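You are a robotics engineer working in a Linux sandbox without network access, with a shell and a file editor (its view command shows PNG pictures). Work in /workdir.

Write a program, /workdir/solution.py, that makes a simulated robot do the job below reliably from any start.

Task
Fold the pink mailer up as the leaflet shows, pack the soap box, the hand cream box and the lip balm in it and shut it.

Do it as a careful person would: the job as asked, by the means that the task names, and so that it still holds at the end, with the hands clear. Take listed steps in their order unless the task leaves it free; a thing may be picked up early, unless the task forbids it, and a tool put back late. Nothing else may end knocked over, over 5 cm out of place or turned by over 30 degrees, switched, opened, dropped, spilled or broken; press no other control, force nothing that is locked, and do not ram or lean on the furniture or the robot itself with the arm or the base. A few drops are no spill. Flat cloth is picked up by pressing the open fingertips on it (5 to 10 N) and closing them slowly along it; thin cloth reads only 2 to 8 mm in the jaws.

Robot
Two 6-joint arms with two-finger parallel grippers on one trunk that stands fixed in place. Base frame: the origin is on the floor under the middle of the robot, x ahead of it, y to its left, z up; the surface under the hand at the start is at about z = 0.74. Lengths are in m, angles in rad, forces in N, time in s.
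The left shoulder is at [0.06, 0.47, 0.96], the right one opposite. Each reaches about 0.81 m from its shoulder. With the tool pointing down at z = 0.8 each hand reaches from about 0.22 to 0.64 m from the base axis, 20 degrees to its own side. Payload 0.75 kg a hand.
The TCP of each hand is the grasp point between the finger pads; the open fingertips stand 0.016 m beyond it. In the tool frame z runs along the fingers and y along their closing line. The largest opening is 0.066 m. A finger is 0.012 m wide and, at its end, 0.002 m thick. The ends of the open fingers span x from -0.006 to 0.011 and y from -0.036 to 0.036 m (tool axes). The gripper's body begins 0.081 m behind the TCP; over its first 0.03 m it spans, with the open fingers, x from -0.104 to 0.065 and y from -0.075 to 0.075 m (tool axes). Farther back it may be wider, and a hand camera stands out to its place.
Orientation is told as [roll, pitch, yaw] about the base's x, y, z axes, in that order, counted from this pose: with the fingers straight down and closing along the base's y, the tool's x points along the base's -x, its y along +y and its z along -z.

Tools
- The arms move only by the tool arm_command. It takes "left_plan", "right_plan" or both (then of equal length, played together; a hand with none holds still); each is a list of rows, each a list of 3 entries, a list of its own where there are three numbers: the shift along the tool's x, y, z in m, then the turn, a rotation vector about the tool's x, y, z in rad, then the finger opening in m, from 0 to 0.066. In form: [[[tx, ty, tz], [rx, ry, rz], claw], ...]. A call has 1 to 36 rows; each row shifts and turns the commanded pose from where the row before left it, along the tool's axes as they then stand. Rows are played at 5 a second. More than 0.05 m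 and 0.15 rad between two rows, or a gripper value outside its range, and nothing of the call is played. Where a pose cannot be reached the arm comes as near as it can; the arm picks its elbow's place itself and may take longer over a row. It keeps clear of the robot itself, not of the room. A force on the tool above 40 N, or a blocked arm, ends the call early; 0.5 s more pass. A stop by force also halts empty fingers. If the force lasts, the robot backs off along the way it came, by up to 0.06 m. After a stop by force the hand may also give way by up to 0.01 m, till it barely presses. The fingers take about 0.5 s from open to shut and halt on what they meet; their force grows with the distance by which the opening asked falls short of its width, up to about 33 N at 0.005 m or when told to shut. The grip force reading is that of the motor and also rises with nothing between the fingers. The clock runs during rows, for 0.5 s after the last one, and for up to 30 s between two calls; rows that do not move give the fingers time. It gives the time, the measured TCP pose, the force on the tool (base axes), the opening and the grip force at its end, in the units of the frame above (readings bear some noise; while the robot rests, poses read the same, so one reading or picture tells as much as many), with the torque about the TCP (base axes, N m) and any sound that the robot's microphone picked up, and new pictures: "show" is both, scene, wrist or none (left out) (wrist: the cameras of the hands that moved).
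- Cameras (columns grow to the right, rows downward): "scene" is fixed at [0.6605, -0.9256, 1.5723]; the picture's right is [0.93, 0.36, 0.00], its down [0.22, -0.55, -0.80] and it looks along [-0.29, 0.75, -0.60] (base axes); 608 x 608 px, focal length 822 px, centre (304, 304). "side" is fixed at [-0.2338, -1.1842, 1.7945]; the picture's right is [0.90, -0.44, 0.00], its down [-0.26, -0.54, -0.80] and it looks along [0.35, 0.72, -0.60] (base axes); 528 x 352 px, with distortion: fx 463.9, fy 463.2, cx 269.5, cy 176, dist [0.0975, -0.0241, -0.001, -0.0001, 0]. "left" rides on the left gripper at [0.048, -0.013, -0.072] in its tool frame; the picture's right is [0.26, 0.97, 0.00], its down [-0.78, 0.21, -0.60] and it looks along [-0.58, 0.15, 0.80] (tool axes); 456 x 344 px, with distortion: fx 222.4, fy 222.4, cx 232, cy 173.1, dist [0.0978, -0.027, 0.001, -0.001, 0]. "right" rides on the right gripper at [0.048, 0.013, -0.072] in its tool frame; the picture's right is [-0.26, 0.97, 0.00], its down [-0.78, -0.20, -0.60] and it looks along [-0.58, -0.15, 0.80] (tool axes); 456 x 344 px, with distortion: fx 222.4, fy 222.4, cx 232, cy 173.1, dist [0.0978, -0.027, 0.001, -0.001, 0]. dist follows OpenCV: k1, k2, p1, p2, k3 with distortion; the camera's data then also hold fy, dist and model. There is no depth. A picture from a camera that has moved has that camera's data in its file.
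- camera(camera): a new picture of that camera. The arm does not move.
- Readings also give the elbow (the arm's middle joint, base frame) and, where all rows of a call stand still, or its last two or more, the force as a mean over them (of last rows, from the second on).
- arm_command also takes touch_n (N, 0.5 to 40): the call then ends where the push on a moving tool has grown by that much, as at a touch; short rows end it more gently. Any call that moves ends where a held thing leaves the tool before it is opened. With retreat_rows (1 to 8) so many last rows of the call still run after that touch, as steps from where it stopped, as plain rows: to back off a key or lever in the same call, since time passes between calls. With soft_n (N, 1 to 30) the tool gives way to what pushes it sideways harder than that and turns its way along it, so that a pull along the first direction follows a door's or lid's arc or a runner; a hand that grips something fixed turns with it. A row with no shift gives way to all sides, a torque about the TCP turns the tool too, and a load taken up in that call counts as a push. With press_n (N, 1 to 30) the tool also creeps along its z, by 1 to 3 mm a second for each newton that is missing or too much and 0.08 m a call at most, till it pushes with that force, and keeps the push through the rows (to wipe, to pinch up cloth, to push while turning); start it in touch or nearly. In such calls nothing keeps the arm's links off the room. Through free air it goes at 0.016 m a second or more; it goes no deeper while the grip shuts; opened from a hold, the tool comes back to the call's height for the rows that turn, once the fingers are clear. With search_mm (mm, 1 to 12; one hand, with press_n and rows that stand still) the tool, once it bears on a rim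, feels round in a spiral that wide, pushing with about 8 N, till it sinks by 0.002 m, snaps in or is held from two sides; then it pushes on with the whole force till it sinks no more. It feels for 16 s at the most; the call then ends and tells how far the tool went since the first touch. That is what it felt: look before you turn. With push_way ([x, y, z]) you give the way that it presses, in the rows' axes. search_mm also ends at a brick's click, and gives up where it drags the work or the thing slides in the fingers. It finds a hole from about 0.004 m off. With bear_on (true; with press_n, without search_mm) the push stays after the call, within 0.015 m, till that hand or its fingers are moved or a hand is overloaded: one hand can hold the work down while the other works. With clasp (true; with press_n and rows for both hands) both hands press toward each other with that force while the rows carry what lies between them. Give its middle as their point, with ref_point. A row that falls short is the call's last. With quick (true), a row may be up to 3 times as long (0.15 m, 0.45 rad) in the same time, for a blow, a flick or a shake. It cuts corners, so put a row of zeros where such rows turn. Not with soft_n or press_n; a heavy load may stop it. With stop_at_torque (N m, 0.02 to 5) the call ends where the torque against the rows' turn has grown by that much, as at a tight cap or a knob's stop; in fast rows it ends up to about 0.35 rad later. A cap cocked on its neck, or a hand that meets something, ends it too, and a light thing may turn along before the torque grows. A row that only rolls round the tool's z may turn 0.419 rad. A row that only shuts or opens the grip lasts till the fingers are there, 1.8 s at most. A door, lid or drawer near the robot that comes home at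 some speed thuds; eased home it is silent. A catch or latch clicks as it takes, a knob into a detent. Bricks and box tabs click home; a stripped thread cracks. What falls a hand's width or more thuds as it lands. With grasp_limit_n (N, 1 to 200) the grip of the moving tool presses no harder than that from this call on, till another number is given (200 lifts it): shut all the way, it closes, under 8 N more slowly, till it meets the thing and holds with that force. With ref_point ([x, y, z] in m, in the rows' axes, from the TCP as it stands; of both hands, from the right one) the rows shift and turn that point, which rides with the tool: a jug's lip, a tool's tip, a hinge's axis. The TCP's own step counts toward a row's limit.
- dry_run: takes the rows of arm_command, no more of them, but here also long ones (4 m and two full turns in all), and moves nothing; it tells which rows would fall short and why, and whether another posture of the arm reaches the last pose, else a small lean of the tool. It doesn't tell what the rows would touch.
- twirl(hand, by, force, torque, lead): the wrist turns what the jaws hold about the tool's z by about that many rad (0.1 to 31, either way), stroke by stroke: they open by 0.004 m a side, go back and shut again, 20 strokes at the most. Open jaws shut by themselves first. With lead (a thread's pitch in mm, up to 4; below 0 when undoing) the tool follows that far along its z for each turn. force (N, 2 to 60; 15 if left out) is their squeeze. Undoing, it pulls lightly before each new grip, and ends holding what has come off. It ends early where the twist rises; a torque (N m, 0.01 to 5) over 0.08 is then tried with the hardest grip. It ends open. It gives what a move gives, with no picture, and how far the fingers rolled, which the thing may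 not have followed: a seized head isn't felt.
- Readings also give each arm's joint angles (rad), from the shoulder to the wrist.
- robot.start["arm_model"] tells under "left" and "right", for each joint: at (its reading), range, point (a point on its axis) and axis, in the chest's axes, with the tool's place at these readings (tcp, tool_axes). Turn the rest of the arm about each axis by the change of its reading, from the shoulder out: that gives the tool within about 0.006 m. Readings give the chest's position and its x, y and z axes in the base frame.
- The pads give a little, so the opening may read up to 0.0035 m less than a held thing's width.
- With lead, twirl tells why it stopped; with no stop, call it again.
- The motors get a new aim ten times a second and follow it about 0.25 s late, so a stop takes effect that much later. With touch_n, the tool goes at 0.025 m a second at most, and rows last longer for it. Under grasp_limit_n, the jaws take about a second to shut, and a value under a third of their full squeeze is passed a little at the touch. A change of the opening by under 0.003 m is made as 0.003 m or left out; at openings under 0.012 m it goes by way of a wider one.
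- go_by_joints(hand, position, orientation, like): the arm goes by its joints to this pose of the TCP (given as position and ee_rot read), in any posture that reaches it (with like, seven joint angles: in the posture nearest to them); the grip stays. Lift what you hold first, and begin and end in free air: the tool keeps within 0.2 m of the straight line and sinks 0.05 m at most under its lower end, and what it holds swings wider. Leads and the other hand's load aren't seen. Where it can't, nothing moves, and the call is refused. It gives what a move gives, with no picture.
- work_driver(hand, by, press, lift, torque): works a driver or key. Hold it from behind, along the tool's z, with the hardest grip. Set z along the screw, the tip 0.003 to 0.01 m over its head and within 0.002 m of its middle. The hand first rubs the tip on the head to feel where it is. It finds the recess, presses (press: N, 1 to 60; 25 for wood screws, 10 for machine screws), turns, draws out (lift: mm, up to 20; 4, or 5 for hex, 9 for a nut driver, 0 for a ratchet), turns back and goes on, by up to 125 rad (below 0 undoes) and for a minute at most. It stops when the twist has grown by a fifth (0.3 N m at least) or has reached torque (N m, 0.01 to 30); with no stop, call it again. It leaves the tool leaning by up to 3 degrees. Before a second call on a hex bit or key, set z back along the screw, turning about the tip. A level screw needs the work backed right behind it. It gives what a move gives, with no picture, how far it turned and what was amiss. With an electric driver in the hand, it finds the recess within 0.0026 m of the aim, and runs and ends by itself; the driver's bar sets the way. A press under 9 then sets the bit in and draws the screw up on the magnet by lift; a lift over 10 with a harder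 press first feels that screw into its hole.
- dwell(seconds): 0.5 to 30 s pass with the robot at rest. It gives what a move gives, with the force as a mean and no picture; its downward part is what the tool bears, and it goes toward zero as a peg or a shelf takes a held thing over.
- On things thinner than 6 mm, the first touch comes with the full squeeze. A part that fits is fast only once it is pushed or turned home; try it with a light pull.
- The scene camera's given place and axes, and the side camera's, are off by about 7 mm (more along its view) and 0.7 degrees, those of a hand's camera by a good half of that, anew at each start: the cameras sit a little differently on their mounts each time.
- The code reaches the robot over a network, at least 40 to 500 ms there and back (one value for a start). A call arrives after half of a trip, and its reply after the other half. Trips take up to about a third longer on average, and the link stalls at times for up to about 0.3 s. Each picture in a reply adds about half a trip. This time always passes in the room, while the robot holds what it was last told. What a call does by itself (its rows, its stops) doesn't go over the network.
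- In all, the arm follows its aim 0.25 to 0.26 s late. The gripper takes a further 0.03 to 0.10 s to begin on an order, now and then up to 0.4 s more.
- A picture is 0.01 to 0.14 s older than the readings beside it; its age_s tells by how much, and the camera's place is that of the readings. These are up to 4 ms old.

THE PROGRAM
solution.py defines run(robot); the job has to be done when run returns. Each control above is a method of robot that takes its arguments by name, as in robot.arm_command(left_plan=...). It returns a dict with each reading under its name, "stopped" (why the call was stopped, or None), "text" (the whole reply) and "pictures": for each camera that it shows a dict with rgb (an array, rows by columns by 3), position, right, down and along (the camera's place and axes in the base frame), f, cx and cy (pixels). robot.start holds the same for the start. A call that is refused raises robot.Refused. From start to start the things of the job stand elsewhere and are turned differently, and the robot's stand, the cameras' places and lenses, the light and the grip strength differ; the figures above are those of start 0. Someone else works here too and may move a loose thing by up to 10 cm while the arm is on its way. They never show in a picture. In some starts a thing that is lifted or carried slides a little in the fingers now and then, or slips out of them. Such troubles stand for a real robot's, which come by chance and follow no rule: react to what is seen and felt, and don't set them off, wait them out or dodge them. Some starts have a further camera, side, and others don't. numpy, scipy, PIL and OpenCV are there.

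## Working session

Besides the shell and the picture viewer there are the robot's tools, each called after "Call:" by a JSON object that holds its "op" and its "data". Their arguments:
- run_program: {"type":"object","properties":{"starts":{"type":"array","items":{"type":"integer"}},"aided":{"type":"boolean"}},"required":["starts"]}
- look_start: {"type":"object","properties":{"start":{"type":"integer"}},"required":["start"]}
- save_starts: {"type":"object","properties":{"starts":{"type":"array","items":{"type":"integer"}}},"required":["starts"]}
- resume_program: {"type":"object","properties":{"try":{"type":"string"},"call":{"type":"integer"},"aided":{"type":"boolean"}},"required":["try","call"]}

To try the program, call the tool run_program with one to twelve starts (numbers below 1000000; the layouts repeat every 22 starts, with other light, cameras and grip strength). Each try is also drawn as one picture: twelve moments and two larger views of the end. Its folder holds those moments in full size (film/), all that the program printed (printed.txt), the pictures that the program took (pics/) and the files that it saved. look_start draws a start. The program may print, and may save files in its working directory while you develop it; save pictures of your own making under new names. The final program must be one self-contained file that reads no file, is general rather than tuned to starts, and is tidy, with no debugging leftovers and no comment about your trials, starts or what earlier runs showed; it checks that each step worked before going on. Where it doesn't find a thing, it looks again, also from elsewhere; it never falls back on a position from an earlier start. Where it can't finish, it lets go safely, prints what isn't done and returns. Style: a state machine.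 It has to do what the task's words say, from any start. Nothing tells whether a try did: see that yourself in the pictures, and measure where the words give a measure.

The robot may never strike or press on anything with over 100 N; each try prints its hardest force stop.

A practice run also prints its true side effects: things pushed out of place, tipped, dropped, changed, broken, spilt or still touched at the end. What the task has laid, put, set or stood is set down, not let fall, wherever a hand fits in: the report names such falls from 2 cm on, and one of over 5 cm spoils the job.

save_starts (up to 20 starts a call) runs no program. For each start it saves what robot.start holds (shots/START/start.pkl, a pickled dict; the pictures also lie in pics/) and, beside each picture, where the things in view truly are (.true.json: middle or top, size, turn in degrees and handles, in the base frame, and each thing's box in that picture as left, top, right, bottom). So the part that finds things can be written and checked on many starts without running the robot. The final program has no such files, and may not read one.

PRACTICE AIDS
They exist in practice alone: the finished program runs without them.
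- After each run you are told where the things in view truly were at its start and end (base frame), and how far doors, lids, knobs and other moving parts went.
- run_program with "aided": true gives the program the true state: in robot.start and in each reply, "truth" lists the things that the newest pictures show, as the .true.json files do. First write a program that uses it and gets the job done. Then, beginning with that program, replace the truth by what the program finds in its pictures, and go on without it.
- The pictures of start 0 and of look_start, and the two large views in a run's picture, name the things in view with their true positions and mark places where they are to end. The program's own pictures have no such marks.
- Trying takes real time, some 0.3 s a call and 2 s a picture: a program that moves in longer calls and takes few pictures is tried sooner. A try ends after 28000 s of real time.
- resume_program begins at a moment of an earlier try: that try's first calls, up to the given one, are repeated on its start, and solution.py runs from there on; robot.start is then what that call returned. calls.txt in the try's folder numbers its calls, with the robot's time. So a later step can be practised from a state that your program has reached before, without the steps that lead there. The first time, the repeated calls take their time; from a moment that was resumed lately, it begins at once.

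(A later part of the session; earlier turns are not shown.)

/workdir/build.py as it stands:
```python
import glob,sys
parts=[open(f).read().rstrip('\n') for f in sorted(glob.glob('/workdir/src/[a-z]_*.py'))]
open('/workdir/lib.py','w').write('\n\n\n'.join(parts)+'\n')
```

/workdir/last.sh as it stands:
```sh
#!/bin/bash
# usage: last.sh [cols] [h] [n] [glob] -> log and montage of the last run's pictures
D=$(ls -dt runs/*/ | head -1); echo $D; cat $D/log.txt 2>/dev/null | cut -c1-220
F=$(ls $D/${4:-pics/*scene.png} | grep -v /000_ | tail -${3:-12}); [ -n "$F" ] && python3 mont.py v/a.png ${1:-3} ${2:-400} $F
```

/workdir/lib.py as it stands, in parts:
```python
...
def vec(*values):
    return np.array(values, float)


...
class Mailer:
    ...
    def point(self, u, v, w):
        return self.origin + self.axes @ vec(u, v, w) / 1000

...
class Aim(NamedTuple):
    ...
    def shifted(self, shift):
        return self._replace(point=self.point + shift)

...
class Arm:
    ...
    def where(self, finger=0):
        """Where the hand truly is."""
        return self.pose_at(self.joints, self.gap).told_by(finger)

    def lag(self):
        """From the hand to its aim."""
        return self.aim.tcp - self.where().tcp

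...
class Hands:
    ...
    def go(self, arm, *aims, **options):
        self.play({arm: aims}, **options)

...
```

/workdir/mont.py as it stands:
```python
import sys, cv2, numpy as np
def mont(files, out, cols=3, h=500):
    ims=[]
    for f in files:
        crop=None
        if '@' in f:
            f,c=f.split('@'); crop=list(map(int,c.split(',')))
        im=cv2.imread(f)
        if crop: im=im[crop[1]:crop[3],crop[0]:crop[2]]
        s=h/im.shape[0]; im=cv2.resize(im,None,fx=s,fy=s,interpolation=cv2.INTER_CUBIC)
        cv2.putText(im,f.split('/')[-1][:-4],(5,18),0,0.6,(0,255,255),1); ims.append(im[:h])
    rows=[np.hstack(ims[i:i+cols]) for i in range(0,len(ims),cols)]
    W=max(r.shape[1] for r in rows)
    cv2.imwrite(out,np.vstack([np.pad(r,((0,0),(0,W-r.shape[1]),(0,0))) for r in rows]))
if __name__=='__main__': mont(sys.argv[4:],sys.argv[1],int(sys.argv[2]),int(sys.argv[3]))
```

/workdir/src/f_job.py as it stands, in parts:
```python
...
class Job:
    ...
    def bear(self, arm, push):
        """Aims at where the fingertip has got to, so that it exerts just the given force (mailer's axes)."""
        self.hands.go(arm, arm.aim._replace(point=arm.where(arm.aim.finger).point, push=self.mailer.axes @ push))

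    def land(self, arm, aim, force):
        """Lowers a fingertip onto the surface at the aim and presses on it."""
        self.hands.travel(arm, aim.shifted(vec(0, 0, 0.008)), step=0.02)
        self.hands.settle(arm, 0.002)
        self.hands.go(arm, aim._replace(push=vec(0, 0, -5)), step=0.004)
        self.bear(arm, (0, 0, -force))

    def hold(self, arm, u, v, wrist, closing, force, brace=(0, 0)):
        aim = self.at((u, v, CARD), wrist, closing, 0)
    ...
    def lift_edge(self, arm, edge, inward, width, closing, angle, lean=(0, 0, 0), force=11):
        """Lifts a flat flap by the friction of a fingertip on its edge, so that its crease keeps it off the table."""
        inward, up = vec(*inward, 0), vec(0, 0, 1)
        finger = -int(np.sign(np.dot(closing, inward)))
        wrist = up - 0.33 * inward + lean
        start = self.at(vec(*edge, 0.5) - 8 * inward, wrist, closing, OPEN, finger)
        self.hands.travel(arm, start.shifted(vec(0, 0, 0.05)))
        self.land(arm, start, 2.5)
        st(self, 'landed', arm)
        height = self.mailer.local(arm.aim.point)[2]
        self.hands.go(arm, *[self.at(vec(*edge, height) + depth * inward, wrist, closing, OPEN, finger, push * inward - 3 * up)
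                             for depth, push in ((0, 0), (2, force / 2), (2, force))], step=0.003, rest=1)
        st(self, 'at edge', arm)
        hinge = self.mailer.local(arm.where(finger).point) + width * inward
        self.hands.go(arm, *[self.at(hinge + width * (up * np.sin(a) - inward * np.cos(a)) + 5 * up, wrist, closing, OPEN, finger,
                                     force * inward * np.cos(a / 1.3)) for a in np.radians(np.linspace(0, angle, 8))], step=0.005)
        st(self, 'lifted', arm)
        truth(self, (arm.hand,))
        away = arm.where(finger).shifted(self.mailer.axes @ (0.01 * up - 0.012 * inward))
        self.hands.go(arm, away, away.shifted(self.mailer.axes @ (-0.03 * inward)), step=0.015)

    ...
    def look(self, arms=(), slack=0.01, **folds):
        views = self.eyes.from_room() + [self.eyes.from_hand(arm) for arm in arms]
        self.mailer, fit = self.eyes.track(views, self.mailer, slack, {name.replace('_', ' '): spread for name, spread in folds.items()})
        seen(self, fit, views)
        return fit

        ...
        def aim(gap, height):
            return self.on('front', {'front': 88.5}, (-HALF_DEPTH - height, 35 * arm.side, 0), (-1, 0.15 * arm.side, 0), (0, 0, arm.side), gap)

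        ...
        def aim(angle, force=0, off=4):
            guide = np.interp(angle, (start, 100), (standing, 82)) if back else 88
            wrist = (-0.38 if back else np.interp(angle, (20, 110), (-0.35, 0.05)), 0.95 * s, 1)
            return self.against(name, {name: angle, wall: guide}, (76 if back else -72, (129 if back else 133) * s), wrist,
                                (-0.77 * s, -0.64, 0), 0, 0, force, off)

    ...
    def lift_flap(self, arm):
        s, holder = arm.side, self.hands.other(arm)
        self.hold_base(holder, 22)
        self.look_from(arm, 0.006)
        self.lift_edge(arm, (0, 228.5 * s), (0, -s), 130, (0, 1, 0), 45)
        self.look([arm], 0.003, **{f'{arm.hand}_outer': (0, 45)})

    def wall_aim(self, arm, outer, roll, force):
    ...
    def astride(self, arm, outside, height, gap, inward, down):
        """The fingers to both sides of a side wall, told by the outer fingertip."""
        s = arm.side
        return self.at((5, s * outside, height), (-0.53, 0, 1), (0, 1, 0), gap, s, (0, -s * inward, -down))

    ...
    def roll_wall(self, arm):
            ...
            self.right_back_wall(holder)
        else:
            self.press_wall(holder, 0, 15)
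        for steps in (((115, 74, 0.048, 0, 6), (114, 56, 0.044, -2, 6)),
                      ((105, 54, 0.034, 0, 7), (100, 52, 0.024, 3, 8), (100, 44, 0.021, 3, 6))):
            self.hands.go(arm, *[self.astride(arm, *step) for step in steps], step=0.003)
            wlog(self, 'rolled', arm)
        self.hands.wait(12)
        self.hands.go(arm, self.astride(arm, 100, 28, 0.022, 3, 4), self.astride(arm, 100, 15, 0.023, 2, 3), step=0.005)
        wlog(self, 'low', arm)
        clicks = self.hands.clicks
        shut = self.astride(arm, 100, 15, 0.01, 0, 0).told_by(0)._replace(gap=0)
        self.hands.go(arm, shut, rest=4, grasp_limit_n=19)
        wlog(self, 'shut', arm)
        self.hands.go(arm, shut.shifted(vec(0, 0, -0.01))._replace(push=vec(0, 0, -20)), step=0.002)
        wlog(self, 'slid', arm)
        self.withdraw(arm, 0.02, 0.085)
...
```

Call:
{"op": "resume_program", "data": {"try": "055_start9", "call": 337, "aided": true}}

```text
start 9: the program crashed; ended at 580 s after 26 calls; force stops 1, the hardest at 41 N; side effects: giveaway is still touched; picture: runs/056_start9/film.png
truly, at the start (base frame, m): pink mailer middle [0.342, 0.004, 0.741], turned -90.0 degrees; soap box middle [0.456, -0.199, 0.748], turned -177.0 degrees; pink mailer inside top [0.346, 0.005, 0.743], turned -90.0 degrees; hand cream box middle [0.344, -0.295, 0.748], turned 63.0 degrees; lip balm middle [0.6, 0.242, 0.748], turned 17.0 degrees; caddy handle middle [0.375, -0.405, 0.812], turned -180.0 degrees; pink mailer left outer wall middle [0.342, 0.134, 0.741], turned to -0.0 degrees (shut 90.0, open 0.0); pink mailer left wall top middle [0.341, 0.169, 0.741], turned to 0.0 degrees (shut 90.0, open 0.0); pink mailer left front ear middle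 [0.255, 0.124, 0.741], turned to -0.0 degrees (shut 90.0, open 0.0); pink mailer left inner wall middle [0.341, 0.204, 0.741], turned to 0.0 degrees (shut 90.0, open 0.0); pink mailer left back ear middle [0.428, 0.125, 0.741], turned to 0.0 degrees (shut 90.0, open 0.0); pink mailer right inner wall middle [0.344, -0.195, 0.741], turned to 0.0 degrees (shut 90.0, open 0.0); pink mailer right wall top middle [0.343, -0.16, 0.741], turned to 0.0 degrees (shut 90.0, open 0.0); pink mailer front wall middle [0.255, 0.004, 0.741], turned to 0.0 degrees (shut 90.0, open 0.0); pink mailer right back ear middle [0.43, -0.115, 0.741], turned to 0.0 degrees (shut 90.0, open 0.0); pink mailer back wall middle [0.431, 0.005, 0.741], turned to -0.0 degrees (shut 90.0, open 0.0)
truly, at the end (base frame, m): pink mailer middle [0.413, 0.008, 0.741], turned -93.0 degrees; soap box middle [0.488, -0.205, 0.748], turned 177.0 degrees; pink mailer inside top [0.417, 0.007, 0.743], turned -93.0 degrees; hand cream box middle [0.344, -0.295, 0.748], turned 63.0 degrees; lip balm middle [0.6, 0.242, 0.748], turned 17.0 degrees; pink mailer right inner wall middle [0.402, -0.191, 0.742], turned to -0.0 degrees (shut 90.0, open 0.0); pink mailer left inner wall middle [0.418, 0.099, 0.775], turned to 98.0 degrees (shut 90.0, open 0.0); pink mailer left outer wall middle [0.418, 0.106, 0.773], turned to 89.6 degrees (shut 90.0, open 0.0); pink mailer left wall top middle [0.418, 0.103, 0.805], turned to 81.3 degrees (shut 90.0, open 0.0); pink mailer right wall top middle [0.404, -0.157, 0.742], turned to -0.0 degrees (shut 90.0, open 0.0); pink mailer front wall middle [0.355, 0.011, 0.773], turned to 88.1 degrees (shut 90.0, open 0.0); pink mailer back wall middle [0.469, 0.005, 0.773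], turned to 91.0 degrees (shut 90.0, open 0.0); pink mailer right outer wall middle [0.406, -0.122, 0.742], turned to 0.0 degrees (shut 90.0, open 0.0); pink mailer lid middle [0.472, 0.005, 0.859], turned to -4.5 degrees (shut 90.0, open 0.0); pink mailer left lid wing middle [0.474, 0.115, 0.86], turned to 8.8 degrees (shut 90.0, open 0.0); pink mailer right back ear middle [0.439, -0.093, 0.771], turned to 80.6 degrees (shut 90.0, open 0.0)
truly, parts that move: pink mailer left outer wall turns from 90 (shut) to 0 (open) degrees: -0 at the start, -0 to 89.7 on the way, 89.6 at the end; pink mailer left wall top turns from 90 (shut) to 0 (open) degrees: 0 at the start, 0 to 81.3 on the way, 81.3 at the end; pink mailer left front ear turns from 90 (shut) to 0 (open) degrees: -0 at the start, -0 to 89.5 on the way, 89.5 at the end; pink mailer left inner wall turns from 90 (shut) to 0 (open) degrees: 0 at the start, 0 to 99.2 on the way, 98 at the end; pink mailer left back ear turns from 90 (shut) to 0 (open) degrees: 0 at the start, 0 to 89.5 on the way, 89.5 at the end; pink mailer right inner wall turns from 90 (shut) to 0 (open) degrees: 0 at the start, 0 to 0.2 on the way, -0 at the end; pink mailer right wall top turns from 90 (shut) to 0 (open) degrees: 0 at the start, 0 to 0.5 on the way, -0 at the end; pink mailer front wall turns from 90 (shut) to 0 (open) degrees: 0 at the start, 0 to 88.1 on the way, 88.1 at the end
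Traceback (most recent call last):
  File "solution.py", line 8, in run
    log('clicks',j.roll_wall(R)); save(j,'box')
                 ~~~~~~~~~~~^^^
  File "/workdir/lib.py", line 1076, in roll_wall
    self.hands.settle(arm, 0.002)
    ~~~~~~~~~~~~~~~~~^^^^^^^^^^^^
  File "/workdir/lib.py", line 603, in settle
    self.go(arm, arm.aim)
    ~~~~~~~^^^^^^^^^^^^^^
  File "/workdir/lib.py", line 590, in go
    self.play({arm: aims}, **options)
    ~~~~~~~~~^^^^^^^^^^^^^^^^^^^^^^^^
  File "/workdir/lib.py", line 584, in play
    raise Blocked(trouble)
lib.Blocked: stopped in row 1 (right hand): the force on the tool passed its limit at 41 N (the readings are from after the stop); the commanded pose is now the measured one
```

```bash
cd /workdir && ./last.sh 4 330 8
```

```text
runs/056_start9/
  #340 T: ([0.413, 0.008, 0.741], -3, 0) L.lid wing 9, R.lid wing 1, L.top 81, L.front ear 90, L.outer 90, L.inner 98, L.back ear 90, R.front ear 88, lid -4, R.back ear 81
  #348 SEEN 0.410 0.006 -3 share 0.83 n 717 err -3 -1 -0| front 88/88 back 92/91 lid -4/-4 L.front ear 90/90 L.back ear 90/90 L.outer 90/90 L.top 85/81 L.inner 95/98 L.wing 10/9 R.front ear 107/88 R.back ear 87/?
#353 landed r tip [  -1.5 -235.9   -0.6] lag [-1.4  0.9 -0.2] F [ 1.7  0.9 -0.1] gap 64.0
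#354 at edge r tip [  -0.2 -203.5    8.7] lag [  1.  -21.2 -10.4] F [ 0.3  0.  -1.1] gap 64.0
#355 lifted r tip [  -1.1 -143.7  125.4] lag [  2.1 -19.4 -21. ] F [ 0.1  0.4 -0.9] gap 64.0
  #356 T: ([0.413, 0.007, 0.741], -3, 0) L.inner 98, L.outer 90, L.back ear 90, L.top 81, R.lid wing 1, front 88, back 91, R.back ear 81, R.front ear 88, lid -4, L.lid wing 9
  #360 SEEN 0.410 0.006 -3 share 0.85 n 647 err -3 -1 -0| front 88/88 back 92/91 lid -4/-4 L.front ear 90/? L.back ear 90/90 L.outer 90/90 L.top 85/81 L.inner 95/98 L.wing 10/9 R.front ear 107/88 R.back ear 87/81
== checkpoint flap2 call 360 t=575.2
  #363 STOP stopped in row 1 (right hand): the force on the tool passed its limit at 41 N (the reading [-0.9, 2.5, 5.7] [-0.6, 0.7, 0.7]
```

```bash
cd /workdir && D=runs/056_start9; ls $D/pics | tail -12; python3 mont.py v/a.png 3 400 $(ls $D/pics/*right.png | tail -3) $(ls $D/pics/*scene.png | tail -2) $(ls $D/film/* | tail -1)
```

```text
397_side.json
397_side.png
398_right.json
398_right.png
406_right.json
406_right.png
408_scene.json
408_scene.png
409_side.json
409_side.png
410_right.json
410_right.png
```

View /workdir/v/a.png

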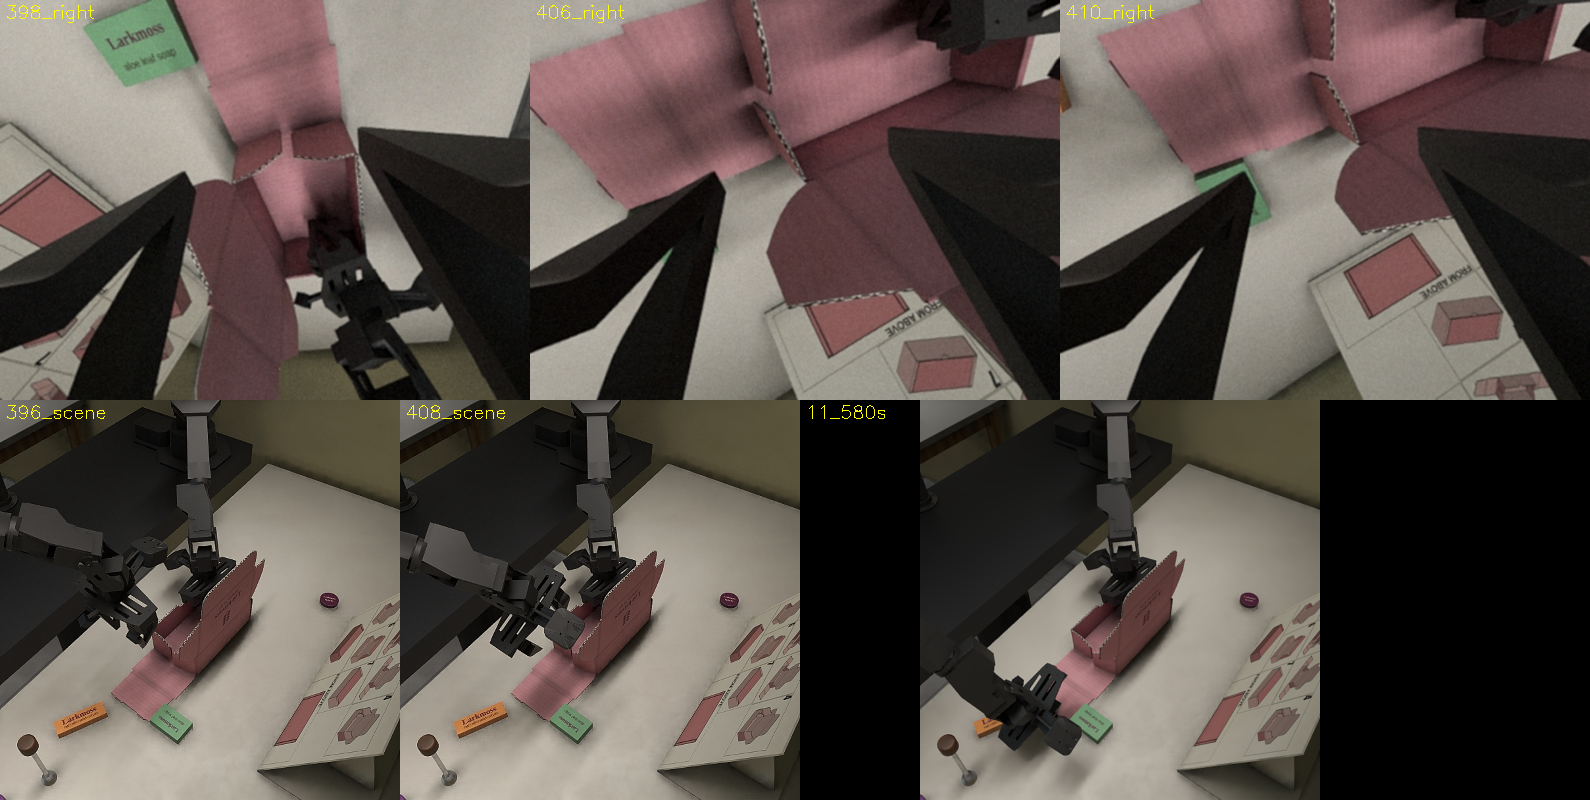

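```bash
cd /workdir && grep -h -A3 "landed" runs/0{23,48,47}_start9/log.txt | cut -c1-150; sed -n '/^35[0-5]/p' runs/056_start9/calls.txt | cut -c1-200; tail -3 runs/056_start9/calls.txt | cut -c1-200
```

```text
#31 landed l tip [184.5 150.4   2. ] lag [-0.  -0.2  0.1] F [ 2.6 -2.8  3.6] gap 65.6
#32 at edge l tip [186.2 135.8   3. ] lag [-2.6  2.4 -1.1] F [-4.4 14.9  0.7] gap 65.9
#33 lifted l tip [168.6  86.1  53.6] lag [18.4 30.  -5.8] F [-3.6  3.5  0.5] gap 65.9
  #34 T: ([0.343, 0.005, 0.742], 0, 0) L.lid wing 25
--
#265 landed l tip [ -0.8 236.1   0.5] lag [-0.3 -0.1  0. ] F [ 1.1 -0.6  4.5] gap 65.6
#266 at edge l tip [ -1.5 226.5   0.7] lag [ 1.  -0.1 -0.2] F [-1.1 12.6  0.1] gap 65.9
#267 lifted l tip [-10.8 171.   98.7] lag [ 9.4 16.7 -1.8] F [-0.1  0.4 -2.1] gap 65.9
  #268 T: ([0.401, 0.003, 0.741], -1, 0) L.inner 8, R.front ear 88, R.back ear 80, front 88, L.top 9, back 69, L.outer 45, L.front ear 88, L.back ear 
350 562.6 s arm_command
351 563.5 s arm_command
352 564.5 s arm_command
353 565.5 s arm_command
354 567.3 s arm_command
355 573.4 s arm_command
361 578.5 s arm_command
362 579.3 s arm_command
363 580.0 s arm_command
```

```bash
cd /workdir && python3 - <<'E'
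p='src/f_job.py'; s=open(p).read()
s=s.replace("""        self.hands.go(arm, aim._replace(push=vec(0, 0, -5)), step=0.004)
        self.bear(arm, (0, 0, -force))

    def hold(""","""        self.hands.go(arm, aim.shifted(vec(0, 0, 0.002)), step=0.004)
        for _ in range(6):
            height = arm.where(aim.finger).point[2]
            self.hands.go(arm, arm.aim.shifted(vec(0, 0, -0.0025)))
            log('   land', round((height - arm.where(aim.finger).point[2]) * 1000, 1), arm.force)
            if height - arm.where(aim.finger).point[2] < 0.0012:
                break
        self.bear(arm, (0, 0, -force))

    def hold(""")
s=s.replace("""        self.lift_edge(arm, (0, 228.5 * s), (0, -s), 130, (0, 1, 0), 45)
        self.look([arm], 0.003, **{f'{arm.hand}_outer': (0, 45)})
""","""        for _ in range(3):
            self.lift_edge(arm, (0, 228.5 * s), (0, -s), 130, (0, 1, 0), 45)
            self.look([arm], 0.003, **{f'{arm.hand}_outer': (0, 45)})
            if self.mailer.folds[f'{arm.hand} outer'] > 9:
                break
""")
s=s.replace("force * inward * np.cos(a / 1.3))","force * inward * np.cos(a / 1.3))").replace("push * inward - 3 * up)","push * inward - 4 * up)").replace("self.land(arm, start, 2.5)","self.land(arm, start, 4)")
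open(p,'w').write(s)
E
python3 build.py
```

```text
(no output)
```

Call:
{"op": "resume_program", "data": {"try": "055_start9", "call": 337, "aided": true}}

```text
start 9: the program ran to its end; ended at 689 s after 106 calls; force stops 0; side effects: none; picture: runs/057_start9/film.png
truly, at the start (base frame, m): pink mailer middle [0.342, 0.004, 0.741], turned -90.0 degrees; soap box middle [0.456, -0.199, 0.748], turned -177.0 degrees; pink mailer inside top [0.346, 0.005, 0.743], turned -90.0 degrees; hand cream box middle [0.344, -0.295, 0.748], turned 63.0 degrees; lip balm middle [0.6, 0.242, 0.748], turned 17.0 degrees; caddy handle middle [0.375, -0.405, 0.812], turned -180.0 degrees; pink mailer left outer wall middle [0.342, 0.134, 0.741], turned to -0.0 degrees (shut 90.0, open 0.0); pink mailer left wall top middle [0.341, 0.169, 0.741], turned to 0.0 degrees (shut 90.0, open 0.0); pink mailer left front ear middle [0.255, 0.124, 0.741], turned to -0.0 degrees (shut 90.0, open 0.0); pink mailer left inner wall middle [0.341, 0.204, 0.741], turned to 0.0 degrees (shut 90.0, open 0.0); pink mailer left back ear middle [0.428, 0.125, 0.741], turned to 0.0 degrees (shut 90.0, open 0.0); pink mailer right inner wall middle [0.344, -0.195, 0.741], turned to 0.0 degrees (shut 90.0, open 0.0); pink mailer right wall top middle [0.343, -0.16, 0.741], turned to 0.0 degrees (shut 90.0, open 0.0); pink mailer front wall middle [0.255, 0.004, 0.741], turned to 0.0 degrees (shut 90.0, open 0.0); pink mailer right back ear middle [0.43, -0.115, 0.741], turned to 0.0 degrees (shut 90.0, open 0.0); pink mailer back wall middle [0.431, 0.005, 0.741], turned to -0.0 degrees (shut 90.0, open 0.0)
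truly, at the end (base frame, m): pink mailer middle [0.357, -0.02, 0.741], turned -74.0 degrees; soap box middle [0.494, -0.204, 0.748], turned 175.0 degrees; pink mailer inside top [0.361, -0.019, 0.743], turned -74.0 degrees; hand cream box middle [0.344, -0.295, 0.748], turned 63.0 degrees; lip balm middle [0.6, 0.242, 0.748], turned 17.0 degrees; pink mailer left lid wing middle [0.384, 0.102, 0.86], turned to 9.0 degrees (shut 90.0, open 0.0); pink mailer right lid wing middle [0.447, -0.109, 0.86], turned to 1.0 degrees (shut 90.0, open 0.0); pink mailer tuck flap middle [0.424, -0.001, 0.942], turned to -0.3 degrees (shut 90.0, open 0.0); pink mailer right inner wall middle [0.386, -0.121, 0.806], turned to 53.6 degrees (shut 90.0, open 0.0); pink mailer right wall top middle [0.394, -0.151, 0.794], turned to 58.7 degrees (shut 90.0, open 0.0); pink mailer lid middle [0.417, -0.003, 0.859], turned to -3.5 degrees (shut 90.0, open 0.0); pink mailer left wall top middle [0.331, 0.072, 0.804], turned to 94.0 degrees (shut 90.0, open 0.0); pink mailer right front ear middle [0.352, -0.121, 0.772], turned to 87.9 degrees (shut 90.0, open 0.0); pink mailer right outer wall middle [0.389, -0.133, 0.766], turned to 51.8 degrees (shut 90.0, open 0.0); pink mailer right back ear middle [0.415, -0.104, 0.772], turned to 85.7 degrees (shut 90.0, open 0.0); pink mailer left back ear middle [0.362, 0.08, 0.772], turned to 89.5 degrees (shut 90.0, open 0.0)
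truly, parts that move: pink mailer left outer wall turns from 90 (shut) to 0 (open) degrees: -0 at the start, -0 to 90.4 on the way, 89.6 at the end; pink mailer left wall top turns from 90 (shut) to 0 (open) degrees: 0 at the start, 0 to 95 on the way, 94 at the end; pink mailer left front ear turns from 90 (shut) to 0 (open) degrees: -0 at the start, -0 to 89.5 on the way, 89.5 at the end; pink mailer left inner wall turns from 90 (shut) to 0 (open) degrees: 0 at the start, 0 to 98 on the way, 85.2 at the end; pink mailer left back ear turns from 90 (shut) to 0 (open) degrees: 0 at the start, 0 to 89.5 on the way, 89.5 at the end; pink mailer right inner wall turns from 90 (shut) to 0 (open) degrees: 0 at the start, 0 to 92.8 on the way, 53.6 at the end; pink mailer right wall top turns from 90 (shut) to 0 (open) degrees: 0 at the start, 0 to 99.7 on the way, 58.7 at the end; pink mailer front wall turns from 90 (shut) to 0 (open) degrees: 0 at the start, 0 to 88.2 on the way, 88.2 at the end
```

```bash
cd /workdir && ./last.sh 4 330 8 | cut -c1-170
```

```text
runs/057_start9/
  #340 T: ([0.413, 0.008, 0.741], -3, 0) L.lid wing 9, R.lid wing 1, L.top 81, L.front ear 90, L.outer 90, L.inner 98, L.back ear 90, R.front ear 88, lid -4, R.back ear 8
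   land 0.0 [-1.6  2.6  6.8]
  #349 SEEN 0.410 0.006 -3 share 0.83 n 704 err -3 -1 -0| front 88/88 back 92/91 lid -4/-4 L.front ear 90/90 L.back ear 90/90 L.outer 90/90 L.top 85/81 L.inner 95/98 L.wi
   land 1.7 [-1.8 -0.1  0.5]
   land 2.4 [-0.9 -0.7  0.2]
   land 0.7 [-1.7 -0.2  1.6]
#358 landed r tip [   5.2 -231.7    1. ] lag [-1.  -1.8 -1.3] F [-0.9 -0.2  0.7] gap 64.0
#359 at edge r tip [   6.3 -227.1    1.2] lag [-6.3  0.9 -1.8] F [ -0.5 -11.1  -1.2] gap 65.9
#360 lifted r tip [   5.8 -165.7  117.3] lag [  1.7 -21.1 -20.3] F [-0.9 -0.1 -2.2] gap 64.0
  #361 T: ([0.413, 0.011, 0.741], -2, 0) L.inner 98, L.outer 90, L.back ear 90, L.top 81, R.lid wing 1, front 88, back 91, R.back ear 80, R.front ear 88, lid -4, L.lid wi
  #365 SEEN 0.410 0.009 -2 share 0.79 n 605 err -3 -2 -0| front 88/88 back 92/91 lid -4/-4 L.front ear 90/? L.back ear 90/90 L.outer 90/90 L.top 85/81 L.inner 95/98 L.win
   land 1.2 [1.1 0.8 0.7]
#371 landed r tip [  -3.8 -237.3   -0.5] lag [3.3 2.9 2.7] F [0.1 0.3 1.1] gap 64.0
#372 at edge r tip [   3.9 -225.9    3.9] lag [-4.1 -0.3 -2.4] F [ -2.6 -13.3   0.2] gap 65.9
#373 lifted r tip [   3.  -165.7  121. ] lag [  2.2 -19.8 -21.3] F [ 0.   0.1 -0.9] gap 64.0
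  #374 T: ([0.414, 0.012, 0.741], -1, 0) L.inner 98, L.outer 90, L.back ear 90, L.top 81, R.lid wing 1, front 88, back 89, R.back ear 81, lid -4, R.front ear 88, L.lid wi
  #378 SEEN 0.412 0.011 -2 share 0.71 n 493 err -2 -1 -1| front 88/88 back 92/89 lid -4/-4 L.front ear 90/? L.back ear 90/90 L.outer 90/90 L.top 85/81 L.inner 95/98 L.win
== checkpoint flap2 call 378 t=594.8
386 raised [82.4 15.1 12.8 88.1 88.2] roll 27.9 gap 0.0 grip 16.8 F [-3.  -2.9  1.1] tip [  4.9 -96.2 105.4]
389 raised [90.4 49.6 20.6 88.1 88.2] roll 70.2 gap 48.1 grip 0.3 F [-1.9 -1.2  2.3] tip [  4.3 -62.   86. ]
   land 0.2 [-0.9  0.5  3.4]
402 rolled [84.  87.1 25.7  nan 88.2] roll 112.8 gap 45.1 grip 0.1 F [-1.3  0.   5.5] tip [   8.1 -112.7   59.6]
405 rolled [90.4 99.7 35.8  nan 88.2] roll 135.5 gap 22.1 grip 4.1 F [-0.5 -4.2  9.6] tip [ 13.5 -98.   52.9]
409 low [90.4 99.3 59.6  nan 88.3] roll 158.9 gap 24.0 grip 4.8 F [-4.2 -7.9  6.9] tip [ 15.3 -96.1  27. ]
412 shut [89.  92.2 70.9  nan 88.3] roll 163.1 gap 20.3 grip 19.3 F [ 3.1  5.6 -0.7] tip [ 14.7 -86.1  29.3]
415 slid [89.  91.5 72.   nan 88.3] roll 163.5 gap 20.3 grip 18.7 F [-5.6 -4.1 32. ] tip [ 14.4 -86.5  26.5]
   land 1.9 [ 1.4 -9.3  5.9]
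   land 3.2 [ 1.2 -8.9  5.3]
   land 2.7 [ 0.9 -8.3  5.3]
   land 1.9 [ 0.7 -8.2  5.1]
   land 2.1 [ 0.8 -8.6  5.8]
   land 2.6 [ 1.4 -7.6  3.9]
433 pressed [89.  87.3 77.9  nan 88.3] roll 165.2 gap 16.5 grip 19.2 F [3.7 4.1 4.9] tip [ -6.7 -99.3  39.4]
  #443 SEEN 0.367 -0.013 9 share 0.25 n 328 err 10 7 -7| front 88/? back 91/? lid -2/-4 L.front ear 90/? L.back ear 90/90 L.outer 90/90 L.top 85/94 L.inner 95/? L.wing 10
clicks 0
== checkpoint box call 443 t=687.8
```

```bash
cd /workdir && D=runs/057_start9; grep -h "#361\|#365\|#374\|#378" $D/log.txt | cut -c100-330; ls $D/pics/*.png | tail -22 | xargs -n1 basename | tr '\n' ' '; python3 - <<'E'
import cv2,glob,numpy as np
D='/workdir/runs/057_start9/pics/'
S=sorted(glob.glob(D+'*scene.png'))[-6:-2]; R=sorted(glob.glob(D+'*right.png'))[-6:-2]
a=np.hstack([cv2.resize(cv2.imread(f)[130:470,60:460],(456,388)) for f in S[:3]]); b=np.hstack([cv2.imread(f) for f in R[:3]])
cv2.imwrite('/workdir/v/a.png',np.clip(np.vstack([a,b])*1.4,0,255).astype(np.uint8)); print(S,R)
E
```

```text
g 1, front 88, back 91, R.back ear 80, R.front ear 88, lid -4, L.lid wing 9
ear 90/? L.back ear 90/90 L.outer 90/90 L.top 85/81 L.inner 95/98 L.wing 10/9 R.front ear 107/88 R.back ear 87/80 R.outer 3/?
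g 1, front 88, back 89, R.back ear 81, lid -4, R.front ear 88, L.lid wing 9
ear 90/? L.back ear 90/90 L.outer 90/90 L.top 85/81 L.inner 95/98 L.wing 10/9 R.front ear 107/88 R.back ear 87/? R.outer 11/? R.inner 0/5
428_side.png 429_right.png 436_right.png 437_scene.png 439_right.png 440_scene.png 452_right.png 453_scene.png 455_right.png 456_scene.png 459_right.png 460_scene.png 462_right.png 463_scene.png 465_right.png 466_scene.png 483_right.png 484_scene.png 491_scene.png 492_side.png 493_left.png 494_right.png ['/workdir/runs/057_start9/pics/456_scene.png', '/workdir/runs/057_start9/pics/460_scene.png', '/workdir/runs/057_start9/pics/463_scene.png', '/workdir/runs/057_start9/pics/466_scene.png'] ['/workdir/runs/057_start9/pics/455_right.png', '/workdir/runs/057_start9/pics/459_right.png', '/workdir/runs/057_start9/pics/462_right.png', '/workdir/runs/057_start9/pics/465_right.png']
```

View /workdir/v/a.png

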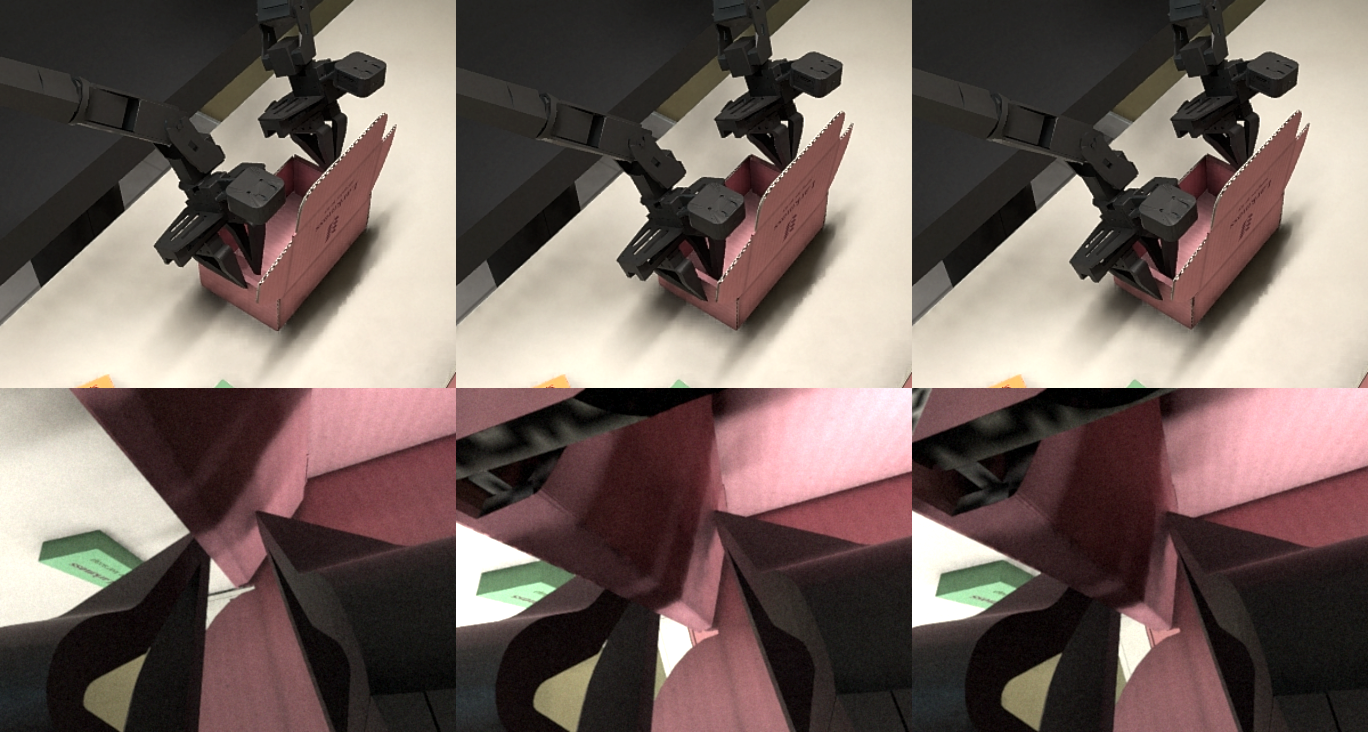

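```bash
cd /workdir && cut -c1-170 runs/054_start9/log.txt | tail -22; ls runs/054_start9 | head -20
```

```text
297 a [86.3 81.6 48.   nan 91.3] roll 129.6 gap 43.5 grip 0.8 F [-1.2 -1.   5.6] tip [ -6.9 113.4  52.7]
  #298 STOP stopped in row 8 (left hand): the held thing left the tool; the commanded pose is now the  [0.0, 1.2, 0.2] [0.2, -1.2, 0.8]
301 b [89.7 97.3 46.5 88.3  nan] roll 143.8 gap 24.3 grip 2.6 F [1.8 0.  2.9] tip [-9.5 98.4 46.4]
  #302 STOP stopped in row 1 (left hand): the held thing left the tool; the commanded pose is now the  [-0.7, -0.6, 1.5] [-0.7, -0.8, -0.1]
305 c [90.2 99.  57.7 88.3  nan] roll 156.7 gap 22.4 grip 1.0 F [ 2.2 -1.9  2.8] tip [-12.6 100.6  40.5]
308 d [90.1 99.  59.8 88.3 91.1] roll 158.8 gap 20.5 grip 1.5 F [-1.1  0.7  3.7] tip [-13.4  97.6  37.2]
311 waited [90.2 99.  60.1 88.3 91.1] roll 159.1 gap 20.5 grip 1.6 F [-0.2  0.7  3.5] tip [-13.3  97.6  37.3]
== checkpoint lead call 311 t=519.7
314 low [89.1 93.6 68.9 85.9 91.1] roll 162.5 gap 27.5 grip 4.3 F [-2.9  4.1  4.4] tip [-4.8 95.3 13.4]
317 shut [ 90.   70.8 109.3  85.9  91.1] roll 180.1 gap 8.9 grip 9.9 F [-0.9 -1.5  1.9] tip [-3.9 91.9 14.4]
  #318 ! heard: click, click
320 slid [89.7 81.1 99.2 86.2 91.1] roll 180.3 gap 8.9 grip 18.9 F [ 0.3 -0.5 25. ] tip [-3.1 92.5  7.9]
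== checkpoint slid call 320 t=526.7
324 open [89.6 81.3 98.  87.9 91.1] roll 179.3 gap 15.7 grip 0.0 F [-0.9  0.4 -0.1] tip [-2.5 91.5  7.9]
calls.txt
ck_lead.pkl
ck_slid.pkl
film
film.png
log.txt
pics
printed.txt
solution.py
```

```bash
cd /workdir && python3 - <<'E'
p='src/f_job.py'; s=open(p).read()
a=s.index("        self.hands.go(arm, aim.shifted(vec(0, 0, 0.002)), step=0.004)"); b=s.index("        self.bear(arm, (0, 0, -force))\n\n    def hold(")
s=s[:a]+"""        for depth in np.arange(0, 0.014, 0.002):
            self.hands.go(arm, aim.shifted(vec(0, 0, -depth)), step=0.004)
            if arm.lag()[2] < -0.0028:
                break
        log('   land', depth * 1000, arm.lag() * 1000, arm.force)
"""+s[b:]
s=s.replace("push * inward - 4 * up)","push * inward - 8 * up)").replace("self.land(arm, start, 4)","self.land(arm, start, 8)")
s=s.replace("((0, 0), (2, force / 2), (2, force))","((0, 3), (2, force / 2 + 3), (2, force + 3))")
s=s.replace("self.astride(arm, 100, 28, 0.022, 3, 4), self.astride(arm, 100, 15, 0.023, 2, 3)","self.astride(arm, 100, 28, 0.026, 2, 3), self.astride(arm, 100, 14, 0.03, 1, 2)")
open(p,'w').write(s)
E
python3 build.py
```

```text
(no output)
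```

Call:
{"op": "resume_program", "data": {"try": "055_start9", "call": 337, "aided": true}}

```text
start 9: the program ran to its end; ended at 699 s after 113 calls; force stops 0; side effects: none; picture: runs/058_start9/film.png
truly, at the start (base frame, m): pink mailer middle [0.342, 0.004, 0.741], turned -90.0 degrees; soap box middle [0.456, -0.199, 0.748], turned -177.0 degrees; pink mailer inside top [0.346, 0.005, 0.743], turned -90.0 degrees; hand cream box middle [0.344, -0.295, 0.748], turned 63.0 degrees; lip balm middle [0.6, 0.242, 0.748], turned 17.0 degrees; caddy handle middle [0.375, -0.405, 0.812], turned -180.0 degrees; pink mailer left outer wall middle [0.342, 0.134, 0.741], turned to -0.0 degrees (shut 90.0, open 0.0); pink mailer left wall top middle [0.341, 0.169, 0.741], turned to 0.0 degrees (shut 90.0, open 0.0); pink mailer left front ear middle [0.255, 0.124, 0.741], turned to -0.0 degrees (shut 90.0, open 0.0); pink mailer left inner wall middle [0.341, 0.204, 0.741], turned to 0.0 degrees (shut 90.0, open 0.0); pink mailer left back ear middle [0.428, 0.125, 0.741], turned to 0.0 degrees (shut 90.0, open 0.0); pink mailer right inner wall middle [0.344, -0.195, 0.741], turned to 0.0 degrees (shut 90.0, open 0.0); pink mailer right wall top middle [0.343, -0.16, 0.741], turned to 0.0 degrees (shut 90.0, open 0.0); pink mailer front wall middle [0.255, 0.004, 0.741], turned to 0.0 degrees (shut 90.0, open 0.0); pink mailer right back ear middle [0.43, -0.115, 0.741], turned to 0.0 degrees (shut 90.0, open 0.0); pink mailer back wall middle [0.431, 0.005, 0.741], turned to -0.0 degrees (shut 90.0, open 0.0)
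truly, at the end (base frame, m): pink mailer middle [0.411, 0.016, 0.741], turned -92.0 degrees; soap box middle [0.504, -0.203, 0.748], turned 177.0 degrees; pink mailer inside top [0.415, 0.016, 0.743], turned -92.0 degrees; hand cream box middle [0.344, -0.295, 0.748], turned 63.0 degrees; lip balm middle [0.6, 0.242, 0.748], turned 17.0 degrees; pink mailer left lid wing middle [0.476, 0.123, 0.86], turned to 8.8 degrees (shut 90.0, open 0.0); pink mailer right lid wing middle [0.471, -0.097, 0.86], turned to 1.0 degrees (shut 90.0, open 0.0); pink mailer left wall top middle [0.415, 0.111, 0.804], turned to 92.3 degrees (shut 90.0, open 0.0); pink mailer right inner wall middle [0.407, -0.094, 0.808], turned to 49.9 degrees (shut 90.0, open 0.0); pink mailer right wall top middle [0.406, -0.123, 0.792], turned to 57.9 degrees (shut 90.0, open 0.0); pink mailer tuck flap middle [0.484, 0.013, 0.941], turned to -0.3 degrees (shut 90.0, open 0.0); pink mailer left outer wall middle [0.415, 0.114, 0.773], turned to 89.6 degrees (shut 90.0, open 0.0); pink mailer left front ear middle [0.383, 0.112, 0.772], turned to 89.5 degrees (shut 90.0, open 0.0); pink mailer left inner wall middle [0.415, 0.107, 0.773], turned to 87.0 degrees (shut 90.0, open 0.0); pink mailer left back ear middle [0.447, 0.109, 0.772], turned to 89.5 degrees (shut 90.0, open 0.0); pink mailer right front ear middle [0.375, -0.079, 0.772], turned to 87.9 degrees (shut 90.0, open 0.0)
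truly, parts that move: pink mailer left outer wall turns from 90 (shut) to 0 (open) degrees: -0 at the start, -0 to 90.4 on the way, 89.6 at the end; pink mailer left wall top turns from 90 (shut) to 0 (open) degrees: 0 at the start, 0 to 92.3 on the way, 92.3 at the end; pink mailer left front ear turns from 90 (shut) to 0 (open) degrees: -0 at the start, -0 to 89.5 on the way, 89.5 at the end; pink mailer left inner wall turns from 90 (shut) to 0 (open) degrees: 0 at the start, 0 to 98 on the way, 87 at the end; pink mailer left back ear turns from 90 (shut) to 0 (open) degrees: 0 at the start, 0 to 89.5 on the way, 89.5 at the end; pink mailer right inner wall turns from 90 (shut) to 0 (open) degrees: 0 at the start, -0.5 to 89.3 on the way, 49.9 at the end; pink mailer right wall top turns from 90 (shut) to 0 (open) degrees: 0 at the start, -0.4 to 99.2 on the way, 57.9 at the end; pink mailer front wall turns from 90 (shut) to 0 (open) degrees: 0 at the start, 0 to 88.2 on the way, 88.2 at the end
```

```bash
cd /workdir && ./last.sh 4 330 8 | sed 's/|.*R.front ear/|/; s/) .*R.outer/) R.outer/' | cut -c1-150
```

```text
runs/058_start9/
  #340 T: ([0.413, 0.008, 0.741], -3, 0) L.lid wing 9, R.lid wing 1, L.top 81, L.front ear 90, L.outer 90, L.inner 98, L.back ear 90, R.front ear 88, 
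   land 0.0 [-1.2  0.5 -3.4] [-0.6 -0.7  0.2]
  #351 SEEN 0.409 0.006 -3 share 0.81 n 699 err -3 -2 -0| 107/88 R.back ear 87/?
   land 2.0 [-1.  -0.1 -2.8] [-1.  -0.1  0.6]
#357 landed r tip [  -4.  -237.1   -1.1] lag [4.9 2.8 3.1] F [0.7 0.2 3.6] gap 63.7
#358 at edge r tip [   0.8 -224.8    1.2] lag [-1.2 -1.5  0.2] F [ -2.4 -12.9  -0.8] gap 65.9
#359 lifted r tip [  -0.4 -164.1  116.3] lag [  2.4 -20.4 -19.2] F [ 0.5 -0.3 -1.9] gap 64.0
  #360 T: ([0.413, 0.012, 0.741], -2, 0) L.inner 98, L.outer 90, L.back ear 90, L.top 81, R.lid wing 1, front 88, back 91, R.front ear 88, R.back ear 
  #364 SEEN 0.410 0.010 -2 share 0.80 n 645 err -3 -2 -0| 107/88 R.back ear 87/80
   land 6.0 [ 1.1  0.5 -3.2] [-3.8 -2.4  7.5]
#372 landed r tip [  -1.2 -235.5   -1.8] lag [ 0.   0.3 -0.1] F [2.5 2.7 6.2] gap 64.5
#373 at edge r tip [   2.5 -225.8   -0.6] lag [-2.9 -0.5 -1.6] F [ -3.  -15.3  -0.8] gap 66.0
#374 lifted r tip [   1.8 -165.   115.7] lag [  2.  -21.4 -20.8] F [-0.2  0.4 -0.3] gap 65.9
  #375 T: ([0.415, 0.016, 0.741], 0, 0) L.inner 98, L.outer 90, L.back ear 90, L.top 81, R.lid wing 1, front 88, back 91, R.front ear 88, R.back ear 8
  #379 SEEN 0.412 0.014 -1 share 0.79 n 621 err -3 -2 -1| 107/88 R.back ear 87/80 R.outer
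   land 6.0 [ 0.8  1.8 -4.1] [-4.  -2.4  8.8]
#389 landed r tip [  -0.5 -238.4   -1.2] lag [-0.6  0.6  0.1] F [3.2 2.7 8.6] gap 64.8
#390 at edge r tip [   3.4 -224.8    0.3] lag [-3.6 -1.5 -1.6] F [ -2.6 -14.3  -0.1] gap 65.9
#391 lifted r tip [   3.6 -162.9  118.6] lag [  1.2 -22.4 -22.9] F [-1.  -0.1 -0.7] gap 65.9
  #392 T: ([0.417, 0.017, 0.741], 1, 0) L.inner 98, L.outer 90, L.back ear 90, L.top 81, R.lid wing 1, front 88, back 89, R.back ear 81, R.front ear 8
  #396 SEEN 0.414 0.017 -0 share 0.70 n 482 err -3 -0 -1| 107/88 R.back ear 87/? R.outer 
== checkpoint flap2 call 396 t=616.3
404 raised [82.9 16.3 11.5 88.1 88.2] roll 27.8 gap 0.0 grip 16.7 F [-2.  -3.4  1.2] tip [  4.7 -95.8 103.2]
407 raised [90.3 52.  19.2 88.1 88.2] roll 71.2 gap 48.1 grip 0.0 F [-1.3 -1.1  2.6] tip [  2.7 -61.5  84.5]
   land 0.0 [ 0.6  1.1 -2.9] [-1.9  1.5  6.4]
415 rolled [84.2 78.9 42.9  nan 88.2] roll 121.8 gap 45.1 grip 0.0 F [-1.5 -0.2  6.1] tip [   6.3 -114.3   56.6]
418 rolled [89.7 98.5 51.6  nan 88.2] roll 150.1 gap 22.4 grip 1.4 F [ 2.2 -0.2  2.5] tip [  9.8 -97.9  46.1]
422 low [90.4 99.2 53.8  nan 88.2] roll 153.0 gap 30.5 grip 2.8 F [-2.3 -5.5  5.5] tip [ 18.1 -97.   25.4]
425 shut [89.  83.8 83.   nan 88.2] roll 166.8 gap 18.4 grip 19.8 F [ 2.3  4.2 -1.1] tip [ 14.8 -89.1  30.4]
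428 slid [89.  79.6 89.3  nan 88.3] roll 168.9 gap 17.8 grip 18.0 F [-2.3 -2.3 28.7] tip [ 13.9 -89.7  21.4]
   land 0.0 [-1.3 -5.1 -4.9] [-0.3 -0.2  4.4]
440 pressed [48.3 54.9 65.4  nan  nan] roll 120.3 gap 0.0 grip 14.7 F [-6.1 -4.8 20.2] tip [  1.9 -87.4  69.8]
  #450 SEEN 0.410 0.014 -2 share 0.63 n 710 err -1 -2 -0| 90/88 R.back ear 90/? R.outer 90
clicks 0
== checkpoint box call 450 t=698.5
```

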